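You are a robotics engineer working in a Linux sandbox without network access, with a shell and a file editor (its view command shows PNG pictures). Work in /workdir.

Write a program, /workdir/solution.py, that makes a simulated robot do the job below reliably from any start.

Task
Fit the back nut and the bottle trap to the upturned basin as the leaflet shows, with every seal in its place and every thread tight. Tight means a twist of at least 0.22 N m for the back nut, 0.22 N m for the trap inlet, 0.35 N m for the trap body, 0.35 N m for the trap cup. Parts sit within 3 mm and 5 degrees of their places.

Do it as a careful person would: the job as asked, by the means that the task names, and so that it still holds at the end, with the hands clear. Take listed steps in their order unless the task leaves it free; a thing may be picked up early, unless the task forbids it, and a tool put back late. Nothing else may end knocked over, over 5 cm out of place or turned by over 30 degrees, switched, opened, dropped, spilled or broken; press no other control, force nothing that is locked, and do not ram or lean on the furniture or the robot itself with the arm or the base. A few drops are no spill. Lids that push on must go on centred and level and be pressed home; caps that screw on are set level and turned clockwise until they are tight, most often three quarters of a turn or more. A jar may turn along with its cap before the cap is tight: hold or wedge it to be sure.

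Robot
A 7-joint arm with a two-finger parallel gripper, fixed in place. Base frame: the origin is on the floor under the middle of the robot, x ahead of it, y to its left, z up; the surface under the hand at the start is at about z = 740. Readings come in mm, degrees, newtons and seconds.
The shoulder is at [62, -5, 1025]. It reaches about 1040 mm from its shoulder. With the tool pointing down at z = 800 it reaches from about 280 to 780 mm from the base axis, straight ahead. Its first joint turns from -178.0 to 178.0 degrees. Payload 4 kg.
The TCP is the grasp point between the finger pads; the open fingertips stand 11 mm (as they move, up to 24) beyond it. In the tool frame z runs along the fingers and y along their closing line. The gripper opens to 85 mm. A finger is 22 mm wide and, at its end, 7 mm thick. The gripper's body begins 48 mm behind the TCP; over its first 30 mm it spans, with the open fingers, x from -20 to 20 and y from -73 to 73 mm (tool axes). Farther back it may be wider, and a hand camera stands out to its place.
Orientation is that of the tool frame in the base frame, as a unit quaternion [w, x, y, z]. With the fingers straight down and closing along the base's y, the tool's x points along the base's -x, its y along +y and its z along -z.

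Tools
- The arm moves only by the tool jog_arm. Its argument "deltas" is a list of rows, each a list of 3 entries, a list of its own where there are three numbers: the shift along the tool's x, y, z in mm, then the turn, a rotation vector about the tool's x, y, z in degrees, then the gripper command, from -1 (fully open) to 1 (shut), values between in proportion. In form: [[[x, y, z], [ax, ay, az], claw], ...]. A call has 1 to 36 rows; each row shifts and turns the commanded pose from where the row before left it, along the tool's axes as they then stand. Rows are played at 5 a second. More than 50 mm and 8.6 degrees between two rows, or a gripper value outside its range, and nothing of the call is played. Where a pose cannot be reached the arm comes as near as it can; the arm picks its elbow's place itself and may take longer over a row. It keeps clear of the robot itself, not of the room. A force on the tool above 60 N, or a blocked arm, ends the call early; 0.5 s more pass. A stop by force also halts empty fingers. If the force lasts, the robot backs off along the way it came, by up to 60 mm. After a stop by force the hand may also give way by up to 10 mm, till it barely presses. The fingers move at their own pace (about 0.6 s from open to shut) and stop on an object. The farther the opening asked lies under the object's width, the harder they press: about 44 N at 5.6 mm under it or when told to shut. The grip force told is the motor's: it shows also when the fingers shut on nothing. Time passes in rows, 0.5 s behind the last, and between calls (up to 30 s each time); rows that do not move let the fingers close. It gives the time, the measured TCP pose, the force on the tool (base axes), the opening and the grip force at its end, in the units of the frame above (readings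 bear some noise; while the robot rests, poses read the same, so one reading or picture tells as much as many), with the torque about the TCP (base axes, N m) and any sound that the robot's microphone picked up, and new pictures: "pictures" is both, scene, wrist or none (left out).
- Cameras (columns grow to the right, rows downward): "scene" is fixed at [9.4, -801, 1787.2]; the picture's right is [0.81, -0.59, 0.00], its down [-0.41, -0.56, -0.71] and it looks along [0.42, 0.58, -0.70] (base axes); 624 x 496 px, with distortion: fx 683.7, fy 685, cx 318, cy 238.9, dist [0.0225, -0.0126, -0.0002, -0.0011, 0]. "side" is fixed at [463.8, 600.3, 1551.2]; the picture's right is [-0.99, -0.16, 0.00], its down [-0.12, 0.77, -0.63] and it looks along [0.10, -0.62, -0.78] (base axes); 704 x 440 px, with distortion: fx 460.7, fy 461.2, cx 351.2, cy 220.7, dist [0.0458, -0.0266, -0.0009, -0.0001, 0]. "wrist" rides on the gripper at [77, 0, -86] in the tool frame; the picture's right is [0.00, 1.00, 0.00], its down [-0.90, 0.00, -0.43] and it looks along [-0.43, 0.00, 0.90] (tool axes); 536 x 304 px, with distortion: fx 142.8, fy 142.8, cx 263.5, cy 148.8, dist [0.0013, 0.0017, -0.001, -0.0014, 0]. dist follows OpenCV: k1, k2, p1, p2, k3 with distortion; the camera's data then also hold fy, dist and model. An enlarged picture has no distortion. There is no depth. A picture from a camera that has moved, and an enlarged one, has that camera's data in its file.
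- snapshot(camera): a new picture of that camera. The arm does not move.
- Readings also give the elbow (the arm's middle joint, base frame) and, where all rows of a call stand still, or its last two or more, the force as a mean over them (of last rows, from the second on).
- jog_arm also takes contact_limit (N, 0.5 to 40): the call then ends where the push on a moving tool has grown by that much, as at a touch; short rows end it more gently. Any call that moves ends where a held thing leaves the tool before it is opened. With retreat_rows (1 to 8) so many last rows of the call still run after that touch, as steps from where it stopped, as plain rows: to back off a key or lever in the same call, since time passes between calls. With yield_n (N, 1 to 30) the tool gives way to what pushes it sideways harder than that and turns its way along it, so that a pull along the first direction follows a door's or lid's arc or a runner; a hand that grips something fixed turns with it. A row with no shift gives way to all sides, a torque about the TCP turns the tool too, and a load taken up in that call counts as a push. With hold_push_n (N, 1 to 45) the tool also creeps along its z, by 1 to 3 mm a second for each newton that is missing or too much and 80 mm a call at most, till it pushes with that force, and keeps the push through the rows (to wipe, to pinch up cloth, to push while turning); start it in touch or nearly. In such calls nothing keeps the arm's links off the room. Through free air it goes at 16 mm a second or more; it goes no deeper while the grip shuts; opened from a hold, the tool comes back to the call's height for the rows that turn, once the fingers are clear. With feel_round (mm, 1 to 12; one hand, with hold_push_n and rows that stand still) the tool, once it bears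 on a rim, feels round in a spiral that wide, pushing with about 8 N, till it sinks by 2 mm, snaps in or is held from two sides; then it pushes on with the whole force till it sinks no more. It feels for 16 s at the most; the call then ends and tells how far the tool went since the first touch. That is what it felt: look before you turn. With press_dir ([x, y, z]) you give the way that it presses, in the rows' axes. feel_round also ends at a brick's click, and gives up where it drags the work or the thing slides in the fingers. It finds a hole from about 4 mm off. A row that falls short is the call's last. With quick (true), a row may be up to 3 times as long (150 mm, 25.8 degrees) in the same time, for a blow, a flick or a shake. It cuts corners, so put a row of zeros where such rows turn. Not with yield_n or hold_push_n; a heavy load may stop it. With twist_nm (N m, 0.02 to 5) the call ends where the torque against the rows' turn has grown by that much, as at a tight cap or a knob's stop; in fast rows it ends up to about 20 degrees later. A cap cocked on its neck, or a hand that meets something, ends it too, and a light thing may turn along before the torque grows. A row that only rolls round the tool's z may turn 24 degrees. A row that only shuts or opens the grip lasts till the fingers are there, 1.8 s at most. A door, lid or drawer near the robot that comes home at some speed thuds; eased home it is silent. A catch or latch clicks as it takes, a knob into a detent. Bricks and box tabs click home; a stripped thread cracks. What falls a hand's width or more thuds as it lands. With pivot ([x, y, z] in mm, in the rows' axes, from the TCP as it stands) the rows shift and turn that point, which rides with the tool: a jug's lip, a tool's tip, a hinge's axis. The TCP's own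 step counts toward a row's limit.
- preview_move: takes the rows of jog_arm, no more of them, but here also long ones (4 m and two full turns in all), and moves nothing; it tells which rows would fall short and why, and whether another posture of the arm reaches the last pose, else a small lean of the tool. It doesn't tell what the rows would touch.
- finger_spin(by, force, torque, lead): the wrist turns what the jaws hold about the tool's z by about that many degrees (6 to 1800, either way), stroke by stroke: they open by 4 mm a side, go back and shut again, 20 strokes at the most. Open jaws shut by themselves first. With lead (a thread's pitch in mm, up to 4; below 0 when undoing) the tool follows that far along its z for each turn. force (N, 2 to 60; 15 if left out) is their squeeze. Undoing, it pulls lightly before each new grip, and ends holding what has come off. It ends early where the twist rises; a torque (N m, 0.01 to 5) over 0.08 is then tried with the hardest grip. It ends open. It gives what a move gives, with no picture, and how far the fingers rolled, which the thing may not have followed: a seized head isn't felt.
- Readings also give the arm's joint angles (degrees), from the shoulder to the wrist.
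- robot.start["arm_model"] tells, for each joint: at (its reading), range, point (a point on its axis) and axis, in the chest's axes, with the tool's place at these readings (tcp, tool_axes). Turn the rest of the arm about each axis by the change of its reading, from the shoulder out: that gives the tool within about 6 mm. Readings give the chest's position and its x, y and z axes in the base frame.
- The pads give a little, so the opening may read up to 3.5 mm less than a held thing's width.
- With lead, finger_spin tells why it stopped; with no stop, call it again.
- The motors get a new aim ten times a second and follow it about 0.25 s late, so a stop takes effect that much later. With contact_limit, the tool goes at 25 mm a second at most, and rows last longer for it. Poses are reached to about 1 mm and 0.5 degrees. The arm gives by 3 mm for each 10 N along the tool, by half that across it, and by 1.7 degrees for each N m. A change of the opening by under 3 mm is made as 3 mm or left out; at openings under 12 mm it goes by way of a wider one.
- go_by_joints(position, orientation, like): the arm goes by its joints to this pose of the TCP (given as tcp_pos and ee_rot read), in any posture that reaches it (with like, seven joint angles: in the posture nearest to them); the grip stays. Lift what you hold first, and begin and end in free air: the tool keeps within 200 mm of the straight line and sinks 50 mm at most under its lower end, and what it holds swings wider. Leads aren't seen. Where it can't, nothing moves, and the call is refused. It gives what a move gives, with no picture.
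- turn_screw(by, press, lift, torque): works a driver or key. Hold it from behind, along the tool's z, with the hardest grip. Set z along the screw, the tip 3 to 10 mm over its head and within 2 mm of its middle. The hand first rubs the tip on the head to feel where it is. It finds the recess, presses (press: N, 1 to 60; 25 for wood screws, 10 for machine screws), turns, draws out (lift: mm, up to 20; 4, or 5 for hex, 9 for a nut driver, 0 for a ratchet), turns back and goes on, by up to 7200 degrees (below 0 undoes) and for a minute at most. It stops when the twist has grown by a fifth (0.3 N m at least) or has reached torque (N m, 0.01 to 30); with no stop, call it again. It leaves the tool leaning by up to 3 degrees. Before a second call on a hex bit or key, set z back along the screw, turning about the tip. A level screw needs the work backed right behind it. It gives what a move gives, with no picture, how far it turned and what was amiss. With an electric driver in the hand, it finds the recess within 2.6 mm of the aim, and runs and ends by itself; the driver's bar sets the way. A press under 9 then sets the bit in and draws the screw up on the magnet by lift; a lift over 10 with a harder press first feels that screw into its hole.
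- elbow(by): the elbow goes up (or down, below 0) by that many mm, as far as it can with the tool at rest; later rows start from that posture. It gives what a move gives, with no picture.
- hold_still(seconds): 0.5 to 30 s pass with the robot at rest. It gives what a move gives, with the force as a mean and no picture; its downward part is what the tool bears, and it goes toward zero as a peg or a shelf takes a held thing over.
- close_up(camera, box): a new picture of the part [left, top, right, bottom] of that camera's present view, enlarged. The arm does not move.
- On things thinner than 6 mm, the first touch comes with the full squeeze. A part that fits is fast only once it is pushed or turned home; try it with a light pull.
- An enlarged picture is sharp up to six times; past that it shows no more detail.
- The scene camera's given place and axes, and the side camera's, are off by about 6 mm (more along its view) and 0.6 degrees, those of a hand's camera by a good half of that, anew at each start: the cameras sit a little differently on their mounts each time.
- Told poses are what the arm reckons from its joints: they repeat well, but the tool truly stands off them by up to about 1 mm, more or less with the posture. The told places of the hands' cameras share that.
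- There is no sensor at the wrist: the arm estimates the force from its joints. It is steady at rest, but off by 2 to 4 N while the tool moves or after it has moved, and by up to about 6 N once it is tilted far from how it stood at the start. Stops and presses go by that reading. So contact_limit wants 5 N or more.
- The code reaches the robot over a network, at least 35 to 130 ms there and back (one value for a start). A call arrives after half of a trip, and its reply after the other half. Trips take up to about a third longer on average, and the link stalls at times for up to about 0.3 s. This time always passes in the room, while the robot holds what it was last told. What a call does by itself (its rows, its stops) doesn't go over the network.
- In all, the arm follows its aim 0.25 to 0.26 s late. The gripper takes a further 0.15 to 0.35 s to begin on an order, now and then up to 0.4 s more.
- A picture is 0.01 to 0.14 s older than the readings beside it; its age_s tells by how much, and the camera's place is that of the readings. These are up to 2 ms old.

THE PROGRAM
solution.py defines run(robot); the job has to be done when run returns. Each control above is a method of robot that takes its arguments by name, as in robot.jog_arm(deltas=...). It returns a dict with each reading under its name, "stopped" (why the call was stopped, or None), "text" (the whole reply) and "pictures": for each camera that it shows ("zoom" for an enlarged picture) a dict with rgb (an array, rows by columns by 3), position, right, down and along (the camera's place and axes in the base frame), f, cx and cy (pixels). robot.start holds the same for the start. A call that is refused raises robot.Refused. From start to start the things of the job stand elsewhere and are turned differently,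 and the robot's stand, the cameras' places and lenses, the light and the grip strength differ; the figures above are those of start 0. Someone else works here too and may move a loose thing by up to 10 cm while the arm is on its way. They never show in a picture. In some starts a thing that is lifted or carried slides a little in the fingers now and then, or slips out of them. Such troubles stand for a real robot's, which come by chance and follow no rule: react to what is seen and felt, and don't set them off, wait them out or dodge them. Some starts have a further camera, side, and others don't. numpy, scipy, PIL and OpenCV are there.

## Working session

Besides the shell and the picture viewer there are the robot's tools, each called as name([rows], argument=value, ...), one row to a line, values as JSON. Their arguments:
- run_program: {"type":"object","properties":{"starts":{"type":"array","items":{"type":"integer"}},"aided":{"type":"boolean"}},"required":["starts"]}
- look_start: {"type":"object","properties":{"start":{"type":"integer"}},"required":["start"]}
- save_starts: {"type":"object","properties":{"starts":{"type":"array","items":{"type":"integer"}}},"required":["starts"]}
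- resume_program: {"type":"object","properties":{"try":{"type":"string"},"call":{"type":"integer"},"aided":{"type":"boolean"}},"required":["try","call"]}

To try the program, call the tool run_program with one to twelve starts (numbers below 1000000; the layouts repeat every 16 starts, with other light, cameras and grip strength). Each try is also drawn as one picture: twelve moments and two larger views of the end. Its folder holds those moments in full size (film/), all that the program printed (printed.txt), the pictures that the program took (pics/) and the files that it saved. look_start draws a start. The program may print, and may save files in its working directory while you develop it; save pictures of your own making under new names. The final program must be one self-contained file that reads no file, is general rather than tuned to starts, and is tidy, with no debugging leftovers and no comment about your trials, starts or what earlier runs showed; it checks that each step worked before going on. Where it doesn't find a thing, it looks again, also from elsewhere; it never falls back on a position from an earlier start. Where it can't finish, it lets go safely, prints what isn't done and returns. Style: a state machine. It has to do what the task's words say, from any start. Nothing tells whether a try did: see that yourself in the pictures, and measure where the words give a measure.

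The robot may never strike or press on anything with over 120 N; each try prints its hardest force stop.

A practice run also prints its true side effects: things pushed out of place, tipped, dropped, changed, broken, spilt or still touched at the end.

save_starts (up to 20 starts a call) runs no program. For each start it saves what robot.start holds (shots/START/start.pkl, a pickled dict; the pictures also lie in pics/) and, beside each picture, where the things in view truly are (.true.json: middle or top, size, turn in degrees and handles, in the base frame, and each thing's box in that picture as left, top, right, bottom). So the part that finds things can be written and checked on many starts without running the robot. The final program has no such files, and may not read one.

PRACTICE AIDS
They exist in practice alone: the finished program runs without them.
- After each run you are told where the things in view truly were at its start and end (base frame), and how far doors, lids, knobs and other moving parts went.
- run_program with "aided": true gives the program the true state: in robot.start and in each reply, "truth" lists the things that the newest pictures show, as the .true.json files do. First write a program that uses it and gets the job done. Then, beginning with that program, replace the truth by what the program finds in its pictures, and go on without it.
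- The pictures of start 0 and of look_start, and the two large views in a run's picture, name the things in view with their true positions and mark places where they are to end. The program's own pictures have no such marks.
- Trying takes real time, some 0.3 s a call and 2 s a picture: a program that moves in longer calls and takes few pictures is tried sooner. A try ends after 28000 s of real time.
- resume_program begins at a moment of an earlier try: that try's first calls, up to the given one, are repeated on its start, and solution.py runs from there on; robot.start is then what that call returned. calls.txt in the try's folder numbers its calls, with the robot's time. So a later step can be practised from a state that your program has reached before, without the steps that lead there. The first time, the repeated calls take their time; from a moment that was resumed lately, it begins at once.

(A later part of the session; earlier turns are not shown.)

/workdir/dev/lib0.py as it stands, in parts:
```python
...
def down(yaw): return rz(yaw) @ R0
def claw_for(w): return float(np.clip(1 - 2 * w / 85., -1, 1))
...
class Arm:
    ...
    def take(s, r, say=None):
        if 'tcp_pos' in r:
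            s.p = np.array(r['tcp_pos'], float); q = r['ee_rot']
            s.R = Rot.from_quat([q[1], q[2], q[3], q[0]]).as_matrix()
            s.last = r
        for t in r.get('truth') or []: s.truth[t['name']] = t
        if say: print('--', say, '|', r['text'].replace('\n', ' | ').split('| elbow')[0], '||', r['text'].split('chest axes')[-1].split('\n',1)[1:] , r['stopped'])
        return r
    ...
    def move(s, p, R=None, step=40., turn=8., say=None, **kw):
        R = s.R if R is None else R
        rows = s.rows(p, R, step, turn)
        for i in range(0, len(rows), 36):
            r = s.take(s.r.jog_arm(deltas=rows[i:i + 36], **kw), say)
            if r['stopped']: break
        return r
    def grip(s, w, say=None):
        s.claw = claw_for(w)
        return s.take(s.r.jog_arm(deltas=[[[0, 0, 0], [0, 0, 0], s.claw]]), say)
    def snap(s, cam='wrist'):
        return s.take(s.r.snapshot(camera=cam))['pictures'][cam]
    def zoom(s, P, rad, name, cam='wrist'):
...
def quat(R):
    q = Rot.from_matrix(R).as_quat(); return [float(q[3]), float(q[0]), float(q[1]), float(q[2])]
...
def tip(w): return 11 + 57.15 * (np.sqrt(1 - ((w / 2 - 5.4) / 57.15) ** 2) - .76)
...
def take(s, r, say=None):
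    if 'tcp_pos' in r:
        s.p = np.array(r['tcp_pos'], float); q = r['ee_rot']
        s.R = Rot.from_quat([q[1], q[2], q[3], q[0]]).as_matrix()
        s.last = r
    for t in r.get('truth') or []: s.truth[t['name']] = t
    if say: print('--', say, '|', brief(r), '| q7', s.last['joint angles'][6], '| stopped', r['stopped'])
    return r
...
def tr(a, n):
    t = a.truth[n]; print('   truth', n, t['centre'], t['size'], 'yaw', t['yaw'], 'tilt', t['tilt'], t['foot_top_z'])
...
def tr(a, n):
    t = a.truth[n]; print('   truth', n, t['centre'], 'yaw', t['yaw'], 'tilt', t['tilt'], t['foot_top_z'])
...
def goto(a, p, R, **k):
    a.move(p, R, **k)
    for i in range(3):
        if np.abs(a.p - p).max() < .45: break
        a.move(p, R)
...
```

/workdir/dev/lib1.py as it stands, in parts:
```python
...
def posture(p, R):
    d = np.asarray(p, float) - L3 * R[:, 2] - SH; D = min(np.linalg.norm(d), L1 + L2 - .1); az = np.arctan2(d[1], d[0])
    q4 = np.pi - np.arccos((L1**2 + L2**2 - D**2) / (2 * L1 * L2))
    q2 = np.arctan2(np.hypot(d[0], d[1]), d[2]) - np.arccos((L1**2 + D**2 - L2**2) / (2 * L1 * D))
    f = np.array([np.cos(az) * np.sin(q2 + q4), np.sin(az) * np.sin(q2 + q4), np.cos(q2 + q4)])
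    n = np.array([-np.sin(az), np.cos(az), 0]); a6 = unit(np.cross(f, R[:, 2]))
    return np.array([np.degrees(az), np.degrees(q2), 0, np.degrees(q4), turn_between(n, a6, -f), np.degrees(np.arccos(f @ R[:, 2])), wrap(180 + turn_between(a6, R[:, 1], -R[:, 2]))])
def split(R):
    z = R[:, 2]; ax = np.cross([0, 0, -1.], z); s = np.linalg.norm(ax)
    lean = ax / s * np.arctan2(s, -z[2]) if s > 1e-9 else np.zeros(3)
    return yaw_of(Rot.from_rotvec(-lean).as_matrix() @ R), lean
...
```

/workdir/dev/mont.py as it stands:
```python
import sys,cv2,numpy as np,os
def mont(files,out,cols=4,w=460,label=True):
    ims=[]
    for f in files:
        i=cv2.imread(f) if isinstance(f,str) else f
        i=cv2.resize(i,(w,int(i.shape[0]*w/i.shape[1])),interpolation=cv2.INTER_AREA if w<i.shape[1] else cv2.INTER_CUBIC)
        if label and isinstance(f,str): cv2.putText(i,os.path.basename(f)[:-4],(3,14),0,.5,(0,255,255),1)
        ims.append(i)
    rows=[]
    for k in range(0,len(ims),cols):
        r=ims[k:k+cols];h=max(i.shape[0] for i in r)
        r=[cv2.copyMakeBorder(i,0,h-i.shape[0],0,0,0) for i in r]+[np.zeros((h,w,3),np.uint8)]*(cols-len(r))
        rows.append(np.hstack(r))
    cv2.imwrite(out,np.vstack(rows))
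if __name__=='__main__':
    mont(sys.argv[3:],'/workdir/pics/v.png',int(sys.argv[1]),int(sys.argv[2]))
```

View /workdir/pics/v.png

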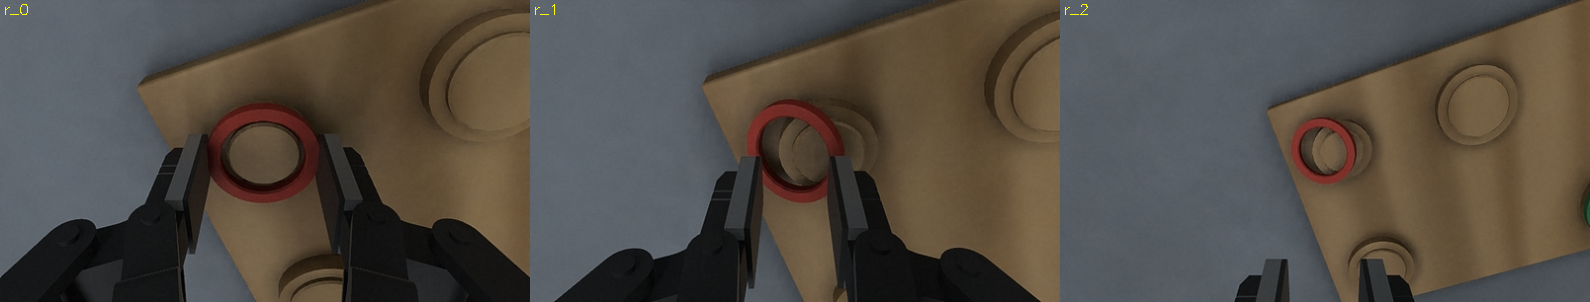

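```bash
cd /workdir && cat > dev/e7.py <<'EOF'
def run(robot):
    a = Arm(robot); a.claw=claw_for(23.5); a.n=139
    n='red seal'; c=np.array([485,255,762.]); R=down(-90)
    a.take(robot.hold_still(seconds=3),'hold')
    a.zoom(c,60,'r_00'); tr(a,n); tr(a,'seal board')
    for k in range(1,7):
        a.take(robot.jog_arm(deltas=[[[0,0,-1.5],[0,0,0],a.claw]]),'up')
        a.zoom(c,40,'r_%02d'%k); tr(a,n); tr(a,'seal board')
EOF
cat dev/lib0.py dev/lib1.py dev/e7.py > solution.py
```

```text
(no output)
```

resume_program(try="runs/010_start3", call=138, aided=true)

```text
start 3: the program ran to its end; ended at 350 s after 14 calls; force stops 0; side effects: bt oring is still touched; picture: runs/012_start3/film.png
truly, at the start (base frame, mm): thick black washer middle [518.0, 160.0, 764.0], turned -71.0 degrees; white washer middle [570.0, 284.0, 762.0], turned -71.0 degrees; blue seal middle [765.0, 62.0, 745.0], turned -83.0 degrees; red seal middle [485.0, 255.0, 762.0], turned -71.0 degrees; dip tube middle [698.0, -261.0, 770.0], turned -155.0 degrees; green seal middle [688.0, 220.0, 762.0], turned -71.0 degrees; back nut middle [645.0, 334.0, 759.0], turned -150.0 degrees; trap inlet middle [365.0, -53.0, 763.0], turned 72.0 degrees; trap body middle [468.0, -341.0, 767.0], turned 173.0 degrees; trap cup middle [409.0, -225.0, 764.0], turned 34.0 degrees; seal board middle [586.0, 237.0, 751.0], turned -71.0 degrees
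truly, at the end (base frame, mm): thick black washer middle [618.0, -49.0, 814.0], turned -70.0 degrees; blue seal middle [765.0, 62.0, 745.0], turned -83.0 degrees; red seal middle [485.0, 254.0, 772.0], turned -69.0 degrees; dip tube middle [698.0, -261.0, 770.0], turned -155.0 degrees; green seal middle [688.0, 214.0, 762.0], turned -73.0 degrees; back nut middle [618.0, -50.0, 829.0], turned -150.0 degrees; trap inlet middle [618.0, -50.0, 866.0], turned 132.0 degrees; trap body middle [468.0, -341.0, 767.0], turned 173.0 degrees; trap cup middle [409.0, -225.0, 764.0], turned 34.0 degrees; seal board middle [587.0, 235.0, 751.0], turned -73.0 degrees
#139 hold | p[484.7, 254.3, 783.0] | F[-0.8, -1.6, 0.5] | M[0.32, -0.12, 0.08] | w43.5 | g31.4 | q7 39.2
   truth red seal [485.0, 255.0, 763.0] yaw -71.0 tilt 0 [760.0, 765.0]
   truth seal board [586.0, 237.0, 751.0] yaw -71.0 tilt 0 [740.0, 763.0]
#141 up | p[485.6, 254.6, 784.1] | F[-1.5, -0.8, -1.2] | M[0.16, -0.26, 0.04] | w40.8 | g32.4 | q7 39.3
   truth red seal [485.0, 255.0, 763.0] yaw -71.0 tilt 0 [760.0, 766.0]
   truth seal board [586.0, 237.0, 751.0] yaw -71.0 tilt 0 [740.0, 763.0]
#143 up | p[485.4, 254.5, 786.2] | F[-1.7, -1.0, 2.7] | M[0.01, 0.07, -0.06] | w27.5 | g8.5 | q7 39.6
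   truth red seal [486.0, 255.0, 767.0] yaw -69.0 tilt 12 [759.0, 776.0]
   truth seal board [587.0, 235.0, 751.0] yaw -73.0 tilt 0 [740.0, 763.0]
#145 up | p[484.7, 254.1, 787.0] | F[-0.3, -1.0, -2.1] | M[0.06, -0.06, 0.02] | w24.8 | g4.3 | q7 39.4
   truth red seal [485.0, 254.0, 768.0] yaw -69.0 tilt 8 [762.0, 774.0]
   truth seal board [587.0, 235.0, 751.0] yaw -73.0 tilt 0 [740.0, 763.0]
#147 up | p[485.7, 254.3, 788.3] | F[-0.6, -0.9, -0.8] | M[0.11, -0.04, 0.0] | w24.8 | g3.9 | q7 39.5
   truth red seal [486.0, 254.0, 769.0] yaw -69.0 tilt 7 [763.0, 776.0]
   truth seal board [587.0, 235.0, 751.0] yaw -73.0 tilt 0 [740.0, 763.0]
#149 up | p[485.7, 254.4, 790.2] | F[-0.5, -0.7, -0.3] | M[0.2, -0.14, -0.07] | w24.8 | g4.2 | q7 39.6
   truth red seal [486.0, 254.0, 771.0] yaw -69.0 tilt 7 [765.0, 777.0]
   truth seal board [587.0, 235.0, 751.0] yaw -73.0 tilt 0 [740.0, 763.0]
#151 up | p[485.4, 254.2, 791.1] | F[0.8, -0.9, -0.8] | M[0.18, 0.12, -0.01] | w24.8 | g4.1 | q7 39.6
   truth red seal [485.0, 254.0, 772.0] yaw -69.0 tilt 7 [766.0, 779.0]
   truth seal board [587.0, 235.0, 751.0] yaw -73.0 tilt 0 [740.0, 763.0]
```

```bash
cd /workdir
cat > dev/e8.py <<'EOF'
def run(robot):
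    a = Arm(robot); T=dict(a.truth)
    a.take(robot.go_by_joints(position=[500,50,950], orientation=quat(down(-90)), like=[7,25,0,75,0,80,83]))
    for n,od,yaw,sqs in [('blue seal',38,-20,(3,5,7)),('red seal',43,-90,(1,2.5,4)),('green seal',57,-90,(1,2.5,4))]:
        R=down(yaw); N=n.split()[0]
        for sq in sqs:
            t=a.truth[n]; c=np.array(t['centre']); z=(743 if N=='blue' else 758.5)+tip(od)
            if sq==sqs[0]: a.move([a.p[0],a.p[1],900]); a.move([c[0],c[1],900],R)
            a.grip(od+9); a.move([c[0],c[1],z+20],R); goto(a,np.array([c[0],c[1],z]),R,step=10)
            a.grip(od-sq); a.take(robot.hold_still(seconds=.6),'%s sq %s'%(n,sq))
            a.move([c[0],c[1],z+15],R,step=3,say='  lifted')
            a.zoom(c+[0,0,15],35,N+'_%d'%sq); tr(a,n)
            a.move([c[0],c[1],z+.5],R,step=3); a.grip(od+9); a.move([c[0],c[1],z+20],R); a.snap()
EOF
cat dev/lib0.py dev/lib1.py dev/e8.py > solution.py
```

```text
(no output)
```

run_program(starts=[3], aided=true)

```text
start 3: the program ran to its end; ended at 126 s after 122 calls; force stops 0; side effects: none; picture: runs/013_start3/film.png
truly, at the start (base frame, mm): thick black washer middle [518.0, 160.0, 764.0], turned -71.0 degrees; white washer middle [570.0, 284.0, 762.0], turned -71.0 degrees; blue seal middle [765.0, 62.0, 745.0], turned -83.0 degrees; red seal middle [485.0, 255.0, 762.0], turned -71.0 degrees; dip tube middle [698.0, -261.0, 770.0], turned -155.0 degrees; green seal middle [688.0, 220.0, 762.0], turned -71.0 degrees; back nut middle [645.0, 334.0, 759.0], turned -150.0 degrees; trap inlet middle [365.0, -53.0, 763.0], turned 72.0 degrees; trap body middle [468.0, -341.0, 767.0], turned 173.0 degrees; trap cup middle [409.0, -225.0, 764.0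], turned 34.0 degrees; seal board middle [586.0, 237.0, 751.0], turned -71.0 degrees
truly, at the end (base frame, mm): thick black washer middle [517.0, 161.0, 764.0], turned -71.0 degrees; white washer middle [569.0, 285.0, 762.0], turned -71.0 degrees; blue seal middle [766.0, 61.0, 745.0], turned -80.0 degrees; red seal middle [484.0, 255.0, 762.0], turned -68.0 degrees; dip tube middle [698.0, -261.0, 770.0], turned -155.0 degrees; green seal middle [680.0, 217.0, 762.0], turned -72.0 degrees; back nut middle [643.0, 335.0, 759.0], turned -150.0 degrees; trap inlet middle [365.0, -53.0, 763.0], turned 72.0 degrees; trap body middle [468.0, -341.0, 767.0], turned 173.0 degrees; trap cup middle [409.0, -225.0, 764.0], turned 34.0 degrees; seal board middle [585.0, 238.0, 751.0], turned -71.0 degrees; leaflet middle [918.0, -66.0, 873.0], turned -88.0 degrees

   truth blue seal [766.0, 62.0, 745.0] yaw -81.0 tilt 0 [740.0, 751.0]
#34 blue seal sq 7 | p[766.0, 61.9, 766.1] | F[-0.8, -2.1, 0.1] | M[0.3, -0.06, 0.17] | w32.0 | g0.5 | q7 148.5
#35   lifted | p[766.5, 61.8, 781.3] | F[-1.4, -1.6, -1.8] | M[0.3, -0.23, 0.0] | w31.3 | g0.0 | q7 149.0
   truth blue seal [766.0, 61.0, 745.0] yaw -80.0 tilt 0 [740.0, 751.0]
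#50 red seal sq 1 | p[485.5, 254.4, 781.3] | F[-0.7, -0.9, -1.1] | M[0.11, -0.1, 0.08] | w43.5 | g3.4 | q7 49.6
#51   lifted | p[485.0, 255.2, 794.0] | F[-0.7, -0.6, -1.8] | M[0.16, -0.07, -0.04] | w39.4 | g0.0 | stopped in row 5: the held thing left the tool; the commanded pose is now the measured one | q7 50.8
   truth red seal [485.0, 255.0, 762.0] yaw -69.0 tilt 0 [760.0, 765.0]
#61 red seal sq 2.5 | p[484.9, 255.1, 780.6] | F[0.4, -2.7, 0.4] | M[0.38, 0.11, 0.08] | w43.2 | g8.8 | q7 50.3
#62   lifted | p[485.1, 254.7, 792.5] | F[0.3, -0.4, -1.9] | M[0.02, -0.01, -0.1] | w40.1 | g0.0 | stopped in row 5: the held thing left the tool; the commanded pose is now the measured one | q7 50.2
   truth red seal [485.0, 254.0, 762.0] yaw -68.0 tilt 0 [760.0, 765.0]
#73 red seal sq 4 | p[485.3, 254.5, 781.5] | F[1.2, -1.5, -1.4] | M[0.18, 0.16, 0.14] | w43.2 | g12.2 | q7 50.4
#74   lifted | p[485.1, 254.1, 791.1] | F[0.3, -1.3, -0.7] | M[0.09, 0.04, -0.11] | w38.8 | g0.1 | stopped in row 4: the held thing left the tool; the commanded pose is now the measured one | q7 50.2
   truth red seal [485.0, 254.0, 762.0] yaw -68.0 tilt 0 [760.0, 765.0]
#89 green seal sq 1 | p[688.0, 219.3, 778.8] | F[0.2, -1.0, -1.9] | M[0.12, -0.03, 0.08] | w57.1 | g4.3 | q7 65.7
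#90   lifted | p[688.2, 219.4, 793.2] | F[-1.4, -1.1, -2.1] | M[0.19, -0.26, -0.05] | w55.8 | g0.1 | q7 65.8
   truth green seal [688.0, 220.0, 762.0] yaw -71.0 tilt 0 [760.0, 764.0]
#102 green seal sq 2.5 | p[687.5, 216.6, 779.9] | F[1.5, 0.1, 1.9] | M[-0.02, 0.1, 0.0] | w57.5 | g5.7 | q7 65.9
#103   lifted | p[686.8, 216.7, 789.6] | F[0.2, -0.6, -0.2] | M[0.08, 0.07, -0.07] | w54.7 | g0.1 | stopped in row 5: the held thing left the tool; the commanded pose is now the measured one | q7 65.9
   truth green seal [684.0, 217.0, 762.0] yaw -72.0 tilt 11 [753.0, 771.0]
#116 green seal sq 4 | p[685.0, 217.0, 780.3] | F[-0.2, -2.2, 3.4] | M[0.31, -0.25, -0.01] | w53.0 | g1.1 | q7 65.3
#117   lifted | p[682.9, 217.7, 792.1] | F[0.6, -0.1, 0.4] | M[0.01, 0.03, 0.03] | w52.7 | g0.1 | q7 65.7
   truth green seal [680.0, 217.0, 762.0] yaw -72.0 tilt 14 [752.0, 772.0]
```

```bash
cd /workdir/runs/013_start3 && python3 ../../dev/mont.py 3 530 blue*.png red*.png green*.png; head -12 printed.txt
```

```text
#11 blue seal sq 3 | p[764.6, 61.4, 765.5] | F[-0.6, 0.6, -2.8] | M[-0.09, -0.05, 0.07] | w35.7 | g0.9 | q7 148.4
#12   lifted | p[764.6, 62.2, 782.0] | F[-0.2, -1.9, -2.1] | M[0.27, -0.05, -0.04] | w35.7 | g0.8 | q7 148.5
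   truth blue seal [765.0, 62.0, 760.0] yaw -83.0 tilt 0 [755.0, 766.0]
#23 blue seal sq 5 | p[766.5, 62.5, 766.2] | F[-0.4, -1.3, -0.5] | M[0.14, 0.03, 0.06] | w33.7 | g0.9 | q7 148.8
#24   lifted | p[765.7, 62.3, 781.5] | F[1.4, -1.2, -2.5] | M[0.23, 0.21, -0.01] | w30.9 | g0.1 | q7 148.6
   truth blue seal [766.0, 62.0, 745.0] yaw -81.0 tilt 0 [740.0, 751.0]
#34 blue seal sq 7 | p[766.0, 61.9, 766.1] | F[-0.8, -2.1, 0.1] | M[0.3, -0.06, 0.17] | w32.0 | g0.5 | q7 148.5
#35   lifted | p[766.5, 61.8, 781.3] | F[-1.4, -1.6, -1.8] | M[0.3, -0.23, 0.0] | w31.3 | g0.0 | q7 149.0
   truth blue seal [766.0, 61.0, 745.0] yaw -80.0 tilt 0 [740.0, 751.0]
#50 red seal sq 1 | p[485.5, 254.4, 781.3] | F[-0.7, -0.9, -1.1] | M[0.11, -0.1, 0.08] | w43.5 | g3.4 | q7 49.6
#51   lifted | p[485.0, 255.2, 794.0] | F[-0.7, -0.6, -1.8] | M[0.16, -0.07, -0.04] | w39.4 | g0.0 | stopped in row 5: the held thing left the tool; the commanded pose is now the measured one | q7 50.8
   truth red seal [485.0, 255.0, 762.0] yaw -69.0 tilt 0 [760.0, 765.0]
```

View /workdir/pics/v.png

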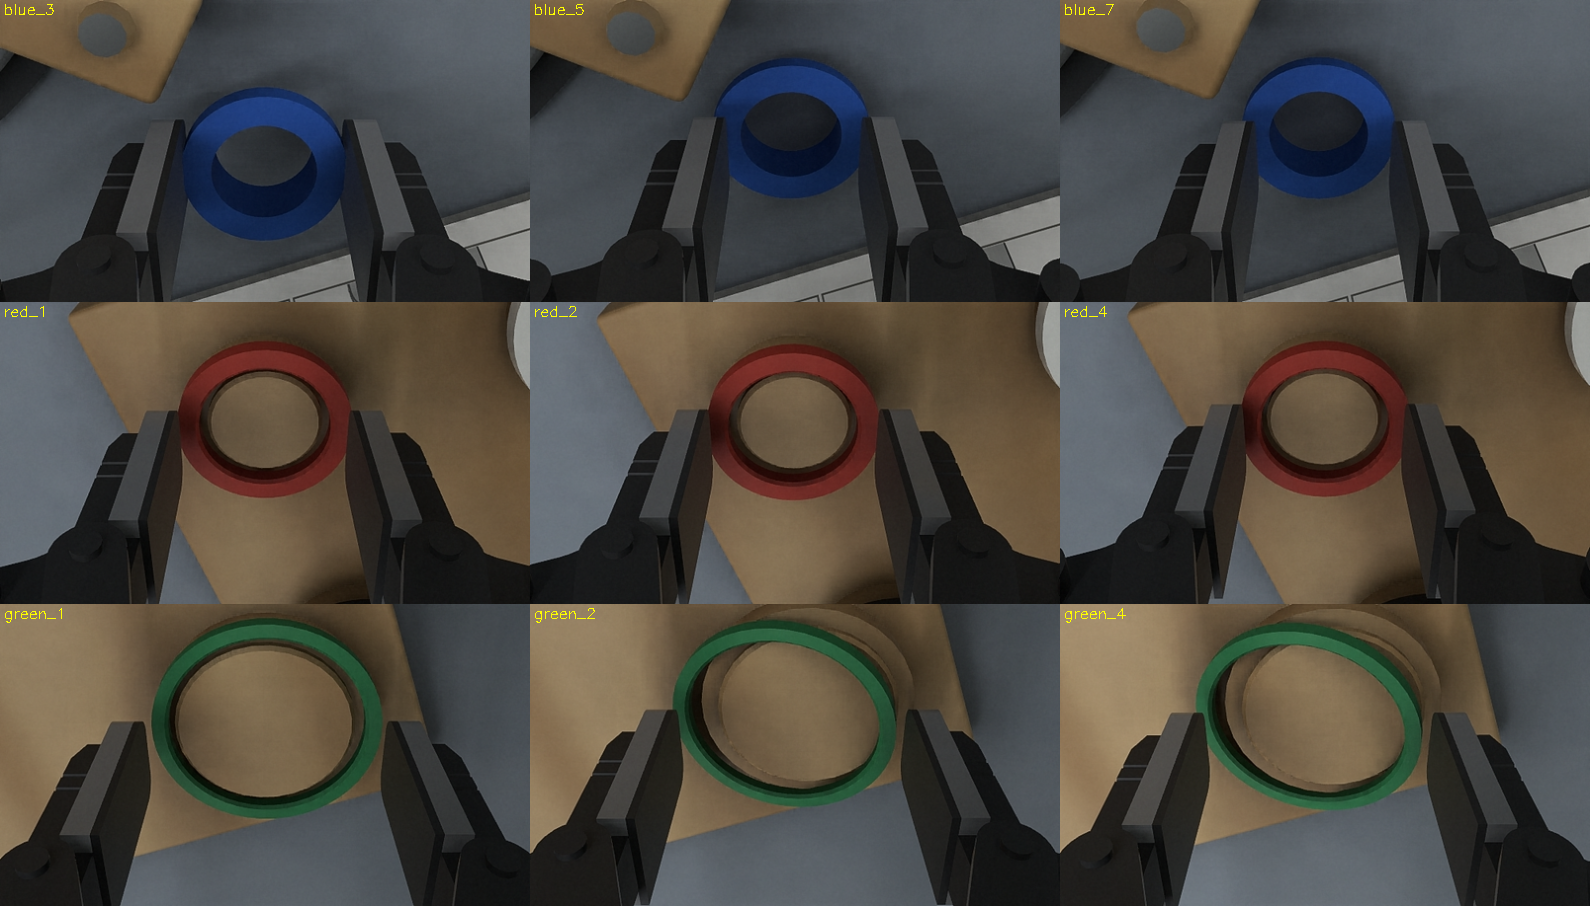

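```bash
cd /workdir
cat > dev/e8.py <<'EOF'
def run(robot):
    a = Arm(robot); T=dict(a.truth)
    a.take(robot.go_by_joints(position=[500,50,950], orientation=quat(down(-90)), like=[7,25,0,75,0,80,83]))
    for n,od,yaw,sqs in [('blue seal',38,-90,((7,743),(5,743),(3,743),(3,745.5),(5,741.5),(10,745),(2,743))),('red seal',43,-90,((2,761),(4,761),(7,761))),('green seal',57,-90,((2,761),(4,761),(7,761)))]:
        R=down(yaw); N=n.split()[0]
        for k,(sq,zt) in enumerate(sqs):
            t=a.truth[n]; c=np.array(t['centre']); z=zt+tip(od-sq)
            if k==0: a.move([a.p[0],a.p[1],900]); a.move([c[0],c[1],900],R)
            a.grip(od+9); a.move([c[0],c[1],z+20],R); goto(a,np.array([c[0],c[1],z]),R,step=10)
            r=a.grip(od-sq); s='%s sq %s tip %.1f: w %.1f g %.1f'%(n,sq,a.p[2]-tip(r['grip_width']),r['grip_width'],r['grip_force'])
            r=a.move([c[0],c[1],z+15],R,step=3); s+=' -> w %.1f g %.1f'%(r['grip_width'],r['grip_force'])
            r=a.take(robot.hold_still(seconds=3)); s+=' -> w %.1f g %.1f'%(r['grip_width'],r['grip_force'])
            a.zoom(c+[0,0,15],35,N+'_%d'%k); t=a.truth[n]; print(s,np.array(t['centre'])-c,t['tilt'])
            a.move([c[0],c[1],z+.5],R,step=3); a.grip(od+9); a.move([c[0],c[1],z+20],R); a.snap()
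EOF
cat dev/lib0.py dev/lib1.py dev/e8.py > solution.py
```

```text
(no output)
```

run_program(starts=[0,12], aided=true)

```text
start 0: the program ran to its end; ended at 201 s after 168 calls; force stops 0; side effects: none; picture: runs/014_start0/film.png
truly, at the start (base frame, mm): thick black washer middle [571.0, 219.0, 764.0], turned -92.0 degrees; white washer middle [664.0, 316.0, 762.0], turned -92.0 degrees; blue seal middle [475.0, 61.0, 745.0], turned 49.0 degrees; red seal middle [574.0, 319.0, 762.0], turned -92.0 degrees; dip tube middle [512.0, -140.0, 770.0], turned 90.0 degrees; green seal middle [751.0, 213.0, 762.0], turned -92.0 degrees; back nut middle [623.0, 139.0, 747.0], turned 149.0 degrees; trap inlet middle [668.0, -427.0, 763.0], turned -65.0 degrees; trap body middle [571.0, -342.0, 767.0], turned 109.0 degrees; trap cup middle [496.0, -227.0, 764.0], turned -95.0 degrees
truly, at the end (base frame, mm): thick black washer middle [571.0, 219.0, 764.0], turned -92.0 degrees; white washer middle [665.0, 316.0, 762.0], turned -92.0 degrees; blue seal middle [486.0, 64.0, 745.0], turned 60.0 degrees; red seal middle [574.0, 318.0, 762.0], turned -92.0 degrees; dip tube middle [512.0, -140.0, 770.0], turned 90.0 degrees; green seal middle [750.0, 212.0, 762.0], turned -92.0 degrees; back nut middle [623.0, 139.0, 747.0], turned 149.0 degrees; trap inlet middle [668.0, -427.0, 763.0], turned -65.0 degrees; trap body middle [571.0, -342.0, 767.0], turned 109.0 degrees; trap cup middle [496.0, -227.0, 764.0], turned -95.0 degrees; seal board middle [663.0, 266.0, 751.0], turned -92.0 degrees; leaflet middle [976.0, -61.0, 873.0], turned -97.0 degrees
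blue seal sq 7 tip 743.0: w 31.7 g 0.3 -> w 31.9 g 1.9 -> w 31.2 g 0.1 [0. 0. 0.] 0
blue seal sq 5 tip 743.1: w 34.1 g 0.1 -> w 33.7 g 1.6 -> w 33.2 g 0.0 [0. 1. 0.] 0
blue seal sq 3 tip 743.3: w 35.6 g 0.4 -> w 35.2 g 0.1 -> w 35.2 g 0.1 [ 0. -1.  0.] 0
blue seal sq 3 tip 745.4: w 36.1 g 1.9 -> w 35.2 g 0.1 -> w 35.2 g 0.1 [ 1. -1.  0.] 0
blue seal sq 5 tip 741.6: w 34.1 g 1.0 -> w 33.2 g 0.0 -> w 33.2 g 0.0 [0. 1. 0.] 0
blue seal sq 10 tip 745.1: w 28.8 g 1.3 -> w 28.4 g 0.1 -> w 28.4 g 0.0 [-1.  0.  0.] 0
blue seal sq 2 tip 743.4: w 36.7 g 0.6 -> w 36.3 g 0.1 -> w 36.3 g 0.1 [1. 0. 0.] 0
red seal sq 2 tip 761.8: w 43.1 g 12.1 -> w 40.0 g 0.0 -> w 40.0 g 0.1 [ 0. -1.  0.] 0
red seal sq 4 tip 761.0: w 43.1 g 25.5 -> w 36.7 g 0.0 -> w 39.6 g 0.1 [0. 0. 0.] 0
red seal sq 7 tip 764.3: w 36.1 g 0.0 -> w 35.6 g 0.1 -> w 35.6 g 0.0 [0. 0. 0.] 0
green seal sq 2 tip 763.4: w 54.8 g 0.2 -> w 54.8 g 0.1 -> w 54.8 g 0.0 [-1.  0.  0.] 0
green seal sq 4 tip 763.2: w 53.2 g 0.0 -> w 53.2 g 0.1 -> w 53.2 g 0.0 [0. 0. 0.] 0
green seal sq 7 tip 763.3: w 50.4 g 0.2 -> w 50.4 g 0.0 -> w 50.4 g 0.0 [0. 0. 0.] 0

start 12: the program ran to its end; ended at 209 s after 175 calls; force stops 0; side effects: none; picture: runs/014_start12/film.png
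truly, at the start (base frame, mm): thick black washer middle [492.0, 199.0, 764.0], turned -108.0 degrees; white washer middle [608.0, 268.0, 762.0], turned -108.0 degrees; blue seal middle [404.0, -18.0, 745.0], turned -128.0 degrees; red seal middle [522.0, 295.0, 762.0], turned -108.0 degrees; dip tube middle [653.0, -561.0, 770.0], turned -115.0 degrees; green seal middle [664.0, 145.0, 762.0], turned -108.0 degrees; back nut middle [627.0, 82.0, 747.0], turned 71.0 degrees; trap inlet middle [460.0, -247.0, 763.0], turned 158.0 degrees; trap body middle [710.0, -377.0, 767.0], turned -148.0 degrees; trap cup middle [609.0, -390.0, 764.0], turned 168.0 degrees
truly, at the end (base frame, mm): thick black washer middle [491.0, 199.0, 764.0], turned -107.0 degrees; white washer middle [607.0, 268.0, 762.0], turned -107.0 degrees; blue seal middle [398.0, -17.0, 745.0], turned -120.0 degrees; red seal middle [519.0, 294.0, 762.0], turned -108.0 degrees; dip tube middle [653.0, -561.0, 770.0], turned -115.0 degrees; green seal middle [661.0, 146.0, 762.0], turned -108.0 degrees; back nut middle [627.0, 82.0, 747.0], turned 71.0 degrees; trap inlet middle [460.0, -247.0, 763.0], turned 158.0 degrees; trap body middle [710.0, -377.0, 767.0], turned -148.0 degrees; trap cup middle [609.0, -390.0, 764.0], turned 168.0 degrees; seal board middle [591.0, 220.0, 751.0], turned -107.0 degrees; leaflet middle [889.0, -211.0, 873.0], turned -86.0 degrees
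blue seal sq 7 tip 743.7: w 32.1 g 1.1 -> w 31.5 g 0.9 -> w 31.5 g 0.9 [ 0. -1. 15.] 0
blue seal sq 5 tip 743.8: w 32.4 g 1.1 -> w 32.4 g 1.0 -> w 32.4 g 1.0 [ 0.  1. 15.] 0
blue seal sq 3 tip 742.6: w 35.7 g 1.0 -> w 35.1 g 0.1 -> w 35.1 g 0.0 [2. 0. 0.] 0
blue seal sq 3 tip 745.3: w 36.0 g 1.9 -> w 35.1 g 0.1 -> w 35.1 g 0.2 [-1. -1.  0.] 0
blue seal sq 5 tip 741.5: w 33.6 g 0.7 -> w 32.1 g 0.0 -> w 32.1 g 0.0 [1. 0. 0.] 0
blue seal sq 10 tip 745.4: w 29.7 g 2.2 -> w 27.9 g 0.0 -> w 27.9 g 0.0 [0. 1. 0.] 0
blue seal sq 2 tip 743.2: w 36.3 g 0.5 -> w 36.3 g 0.6 -> w 36.3 g 0.3 [ 0.  1. 15.] 1
red seal sq 2 tip 761.8: w 43.5 g 8.6 -> w 40.5 g 0.0 -> w 40.5 g 0.0 [-1.  0.  0.] 0
red seal sq 4 tip 761.8: w 43.5 g 13.8 -> w 38.1 g 0.0 -> w 38.1 g 0.1 [-1.  0.  0.] 0
red seal sq 7 tip 761.8: w 43.5 g 28.3 -> w 33.6 g 0.1 -> w 36.0 g 0.1 [-1. -1.  0.] 0
green seal sq 2 tip 761.2: w 57.6 g 6.4 -> w 54.9 g 0.1 -> w 54.9 g 0.1 [-1.  0.  0.] 0
green seal sq 4 tip 763.8: w 53.7 g 0.8 -> w 53.1 g 0.1 -> w 53.1 g 0.0 [-1.  0.  0.] 0
green seal sq 7 tip 763.9: w 49.5 g 0.5 -> w 49.5 g 0.1 -> w 49.5 g 0.2 [0. 0. 0.] 0
```

```bash
cd /workdir && cat > dev/e8.py <<'EOF'
def run(robot):
    a = Arm(robot); T=dict(a.truth)
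    a.take(robot.go_by_joints(position=[500,50,950], orientation=quat(down(-90)), like=[7,25,0,75,0,80,83]))
    for n,od,yaw,sqs in [('blue seal',38,-90,((5,743),(10,743),(14,743),(18,743),(25,743),(38,743)))]:
        R=down(yaw); N=n.split()[0]
        for k,(sq,zt) in enumerate(sqs):
            t=a.truth[n]; c=np.array(t['centre']); z=zt+tip(od-sq)
            if k==0: a.move([a.p[0],a.p[1],900]); a.move([c[0],c[1],900],R)
            a.grip(od+9); a.move([c[0],c[1],z+20],R); goto(a,np.array([c[0],c[1],z]),R,step=10)
            r=a.grip(od-sq); s='%s sq %s tip %.1f:'%(n,sq,a.p[2]-tip(r['grip_width']))
            for i in range(5):
                s+=' %.1f/%.1f'%(r['grip_width'],r['grip_force']); r=a.take(robot.hold_still(seconds=.5))
            a.zoom(c,35,N+'_%d_a'%k); print(s); s=''
            for i in range(6):
                r=a.take(robot.jog_arm(deltas=[[[0,0,-1.5],[0,0,0],a.claw]]))
                if i%2: a.zoom(c,35,N+'_%d_b%d'%(k,i)); s+='(%d,%d)'%(a.truth[n]['centre'][2],a.truth[n]['tilt'])
                s+=' z%.1f %.1f/%.1f'%(a.p[2]-z,r['grip_width'],r['grip_force'])
            print('    ',s)
            a.move([c[0],c[1],z+.5],R,step=3); a.grip(od+9); a.move([c[0],c[1],z+20],R); a.snap()
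EOF
cat dev/lib0.py dev/lib1.py dev/e8.py > solution.py
```

```text
(no output)
```

run_program(starts=[0], aided=true)

```text
start 0: the program ran to its end; ended at 122 s after 153 calls; force stops 0; side effects: none; picture: runs/015_start0/film.png
truly, at the start (base frame, mm): thick black washer middle [571.0, 219.0, 764.0], turned -92.0 degrees; white washer middle [664.0, 316.0, 762.0], turned -92.0 degrees; blue seal middle [475.0, 61.0, 745.0], turned 49.0 degrees; red seal middle [574.0, 319.0, 762.0], turned -92.0 degrees; dip tube middle [512.0, -140.0, 770.0], turned 90.0 degrees; green seal middle [751.0, 213.0, 762.0], turned -92.0 degrees; back nut middle [623.0, 139.0, 747.0], turned 149.0 degrees; trap inlet middle [668.0, -427.0, 763.0], turned -65.0 degrees; trap body middle [571.0, -342.0, 767.0], turned 109.0 degrees; trap cup middle [496.0, -227.0, 764.0], turned -95.0 degrees
truly, at the end (base frame, mm): thick black washer middle [571.0, 219.0, 764.0], turned -92.0 degrees; white washer middle [664.0, 316.0, 762.0], turned -92.0 degrees; blue seal middle [477.0, 62.0, 745.0], turned 51.0 degrees; red seal middle [574.0, 319.0, 762.0], turned -92.0 degrees; dip tube middle [512.0, -140.0, 770.0], turned 90.0 degrees; green seal middle [751.0, 213.0, 762.0], turned -92.0 degrees; back nut middle [623.0, 139.0, 747.0], turned 149.0 degrees; trap inlet middle [668.0, -427.0, 763.0], turned -65.0 degrees; trap body middle [571.0, -342.0, 767.0], turned 109.0 degrees; trap cup middle [496.0, -227.0, 764.0], turned -95.0 degrees; seal board middle [662.0, 266.0, 751.0], turned -92.0 degrees
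blue seal sq 5 tip 743.2: 31.2/0.4 34.1/0.1 34.1/0.4 34.1/0.6 34.3/0.7
      z2.7 34.1/0.5(745,0) z3.5 34.1/1.6 z7.2 33.2/0.0(746,0) z7.5 33.2/0.5 z8.4 33.2/0.1(745,0) z9.6 33.2/0.1
blue seal sq 10 tip 743.8: 28.8/0.9 28.8/1.4 28.8/1.5 28.8/1.2 28.8/0.8
      z1.7 28.4/1.1(749,0) z3.5 28.4/1.4 z4.7 28.8/0.9(751,0) z5.7 28.8/1.4 z8.4 28.8/1.6(754,0) z9.3 28.8/0.9
blue seal sq 14 tip 743.2: 24.0/2.4 24.0/3.1 24.0/2.5 24.0/2.7 24.0/3.5
      z1.4 24.0/3.3(748,0) z3.0 24.0/3.4 z4.9 24.0/3.5(751,0) z5.7 24.0/3.0 z8.0 24.0/3.1(755,0) z9.2 24.0/3.0
blue seal sq 18 tip 743.8: 21.6/5.7 21.6/6.2 21.6/6.2 21.6/6.1 21.6/5.5
      z1.5 21.6/5.7(748,0) z3.2 21.6/5.5 z4.5 21.6/5.9(751,0) z6.4 21.6/5.4 z7.6 21.6/5.8(753,0) z8.6 21.6/5.3
blue seal sq 25 tip 744.3: 18.5/31.4 18.5/27.1 18.5/26.6 18.5/27.6 18.5/26.7
      z0.9 18.5/27.2(748,0) z3.2 18.5/27.0 z4.1 18.5/26.4(751,0) z6.7 18.5/26.3 z7.4 18.5/27.0(753,0) z8.6 18.5/27.4
blue seal sq 38 tip 743.2: 18.0/43.4 18.0/43.9 18.0/43.2 18.0/43.8 18.0/43.0
      z0.8 18.0/43.4(748,0) z2.6 18.0/43.3 z3.7 18.0/43.9(751,0) z6.0 18.0/43.8 z6.9 18.0/43.7(753,0) z8.1 18.0/43.6
```

```bash
cd /workdir/runs/015_start0 && python3 ../../dev/mont.py 4 400 blue_[0135]*.png
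```

```text
(no output)
```

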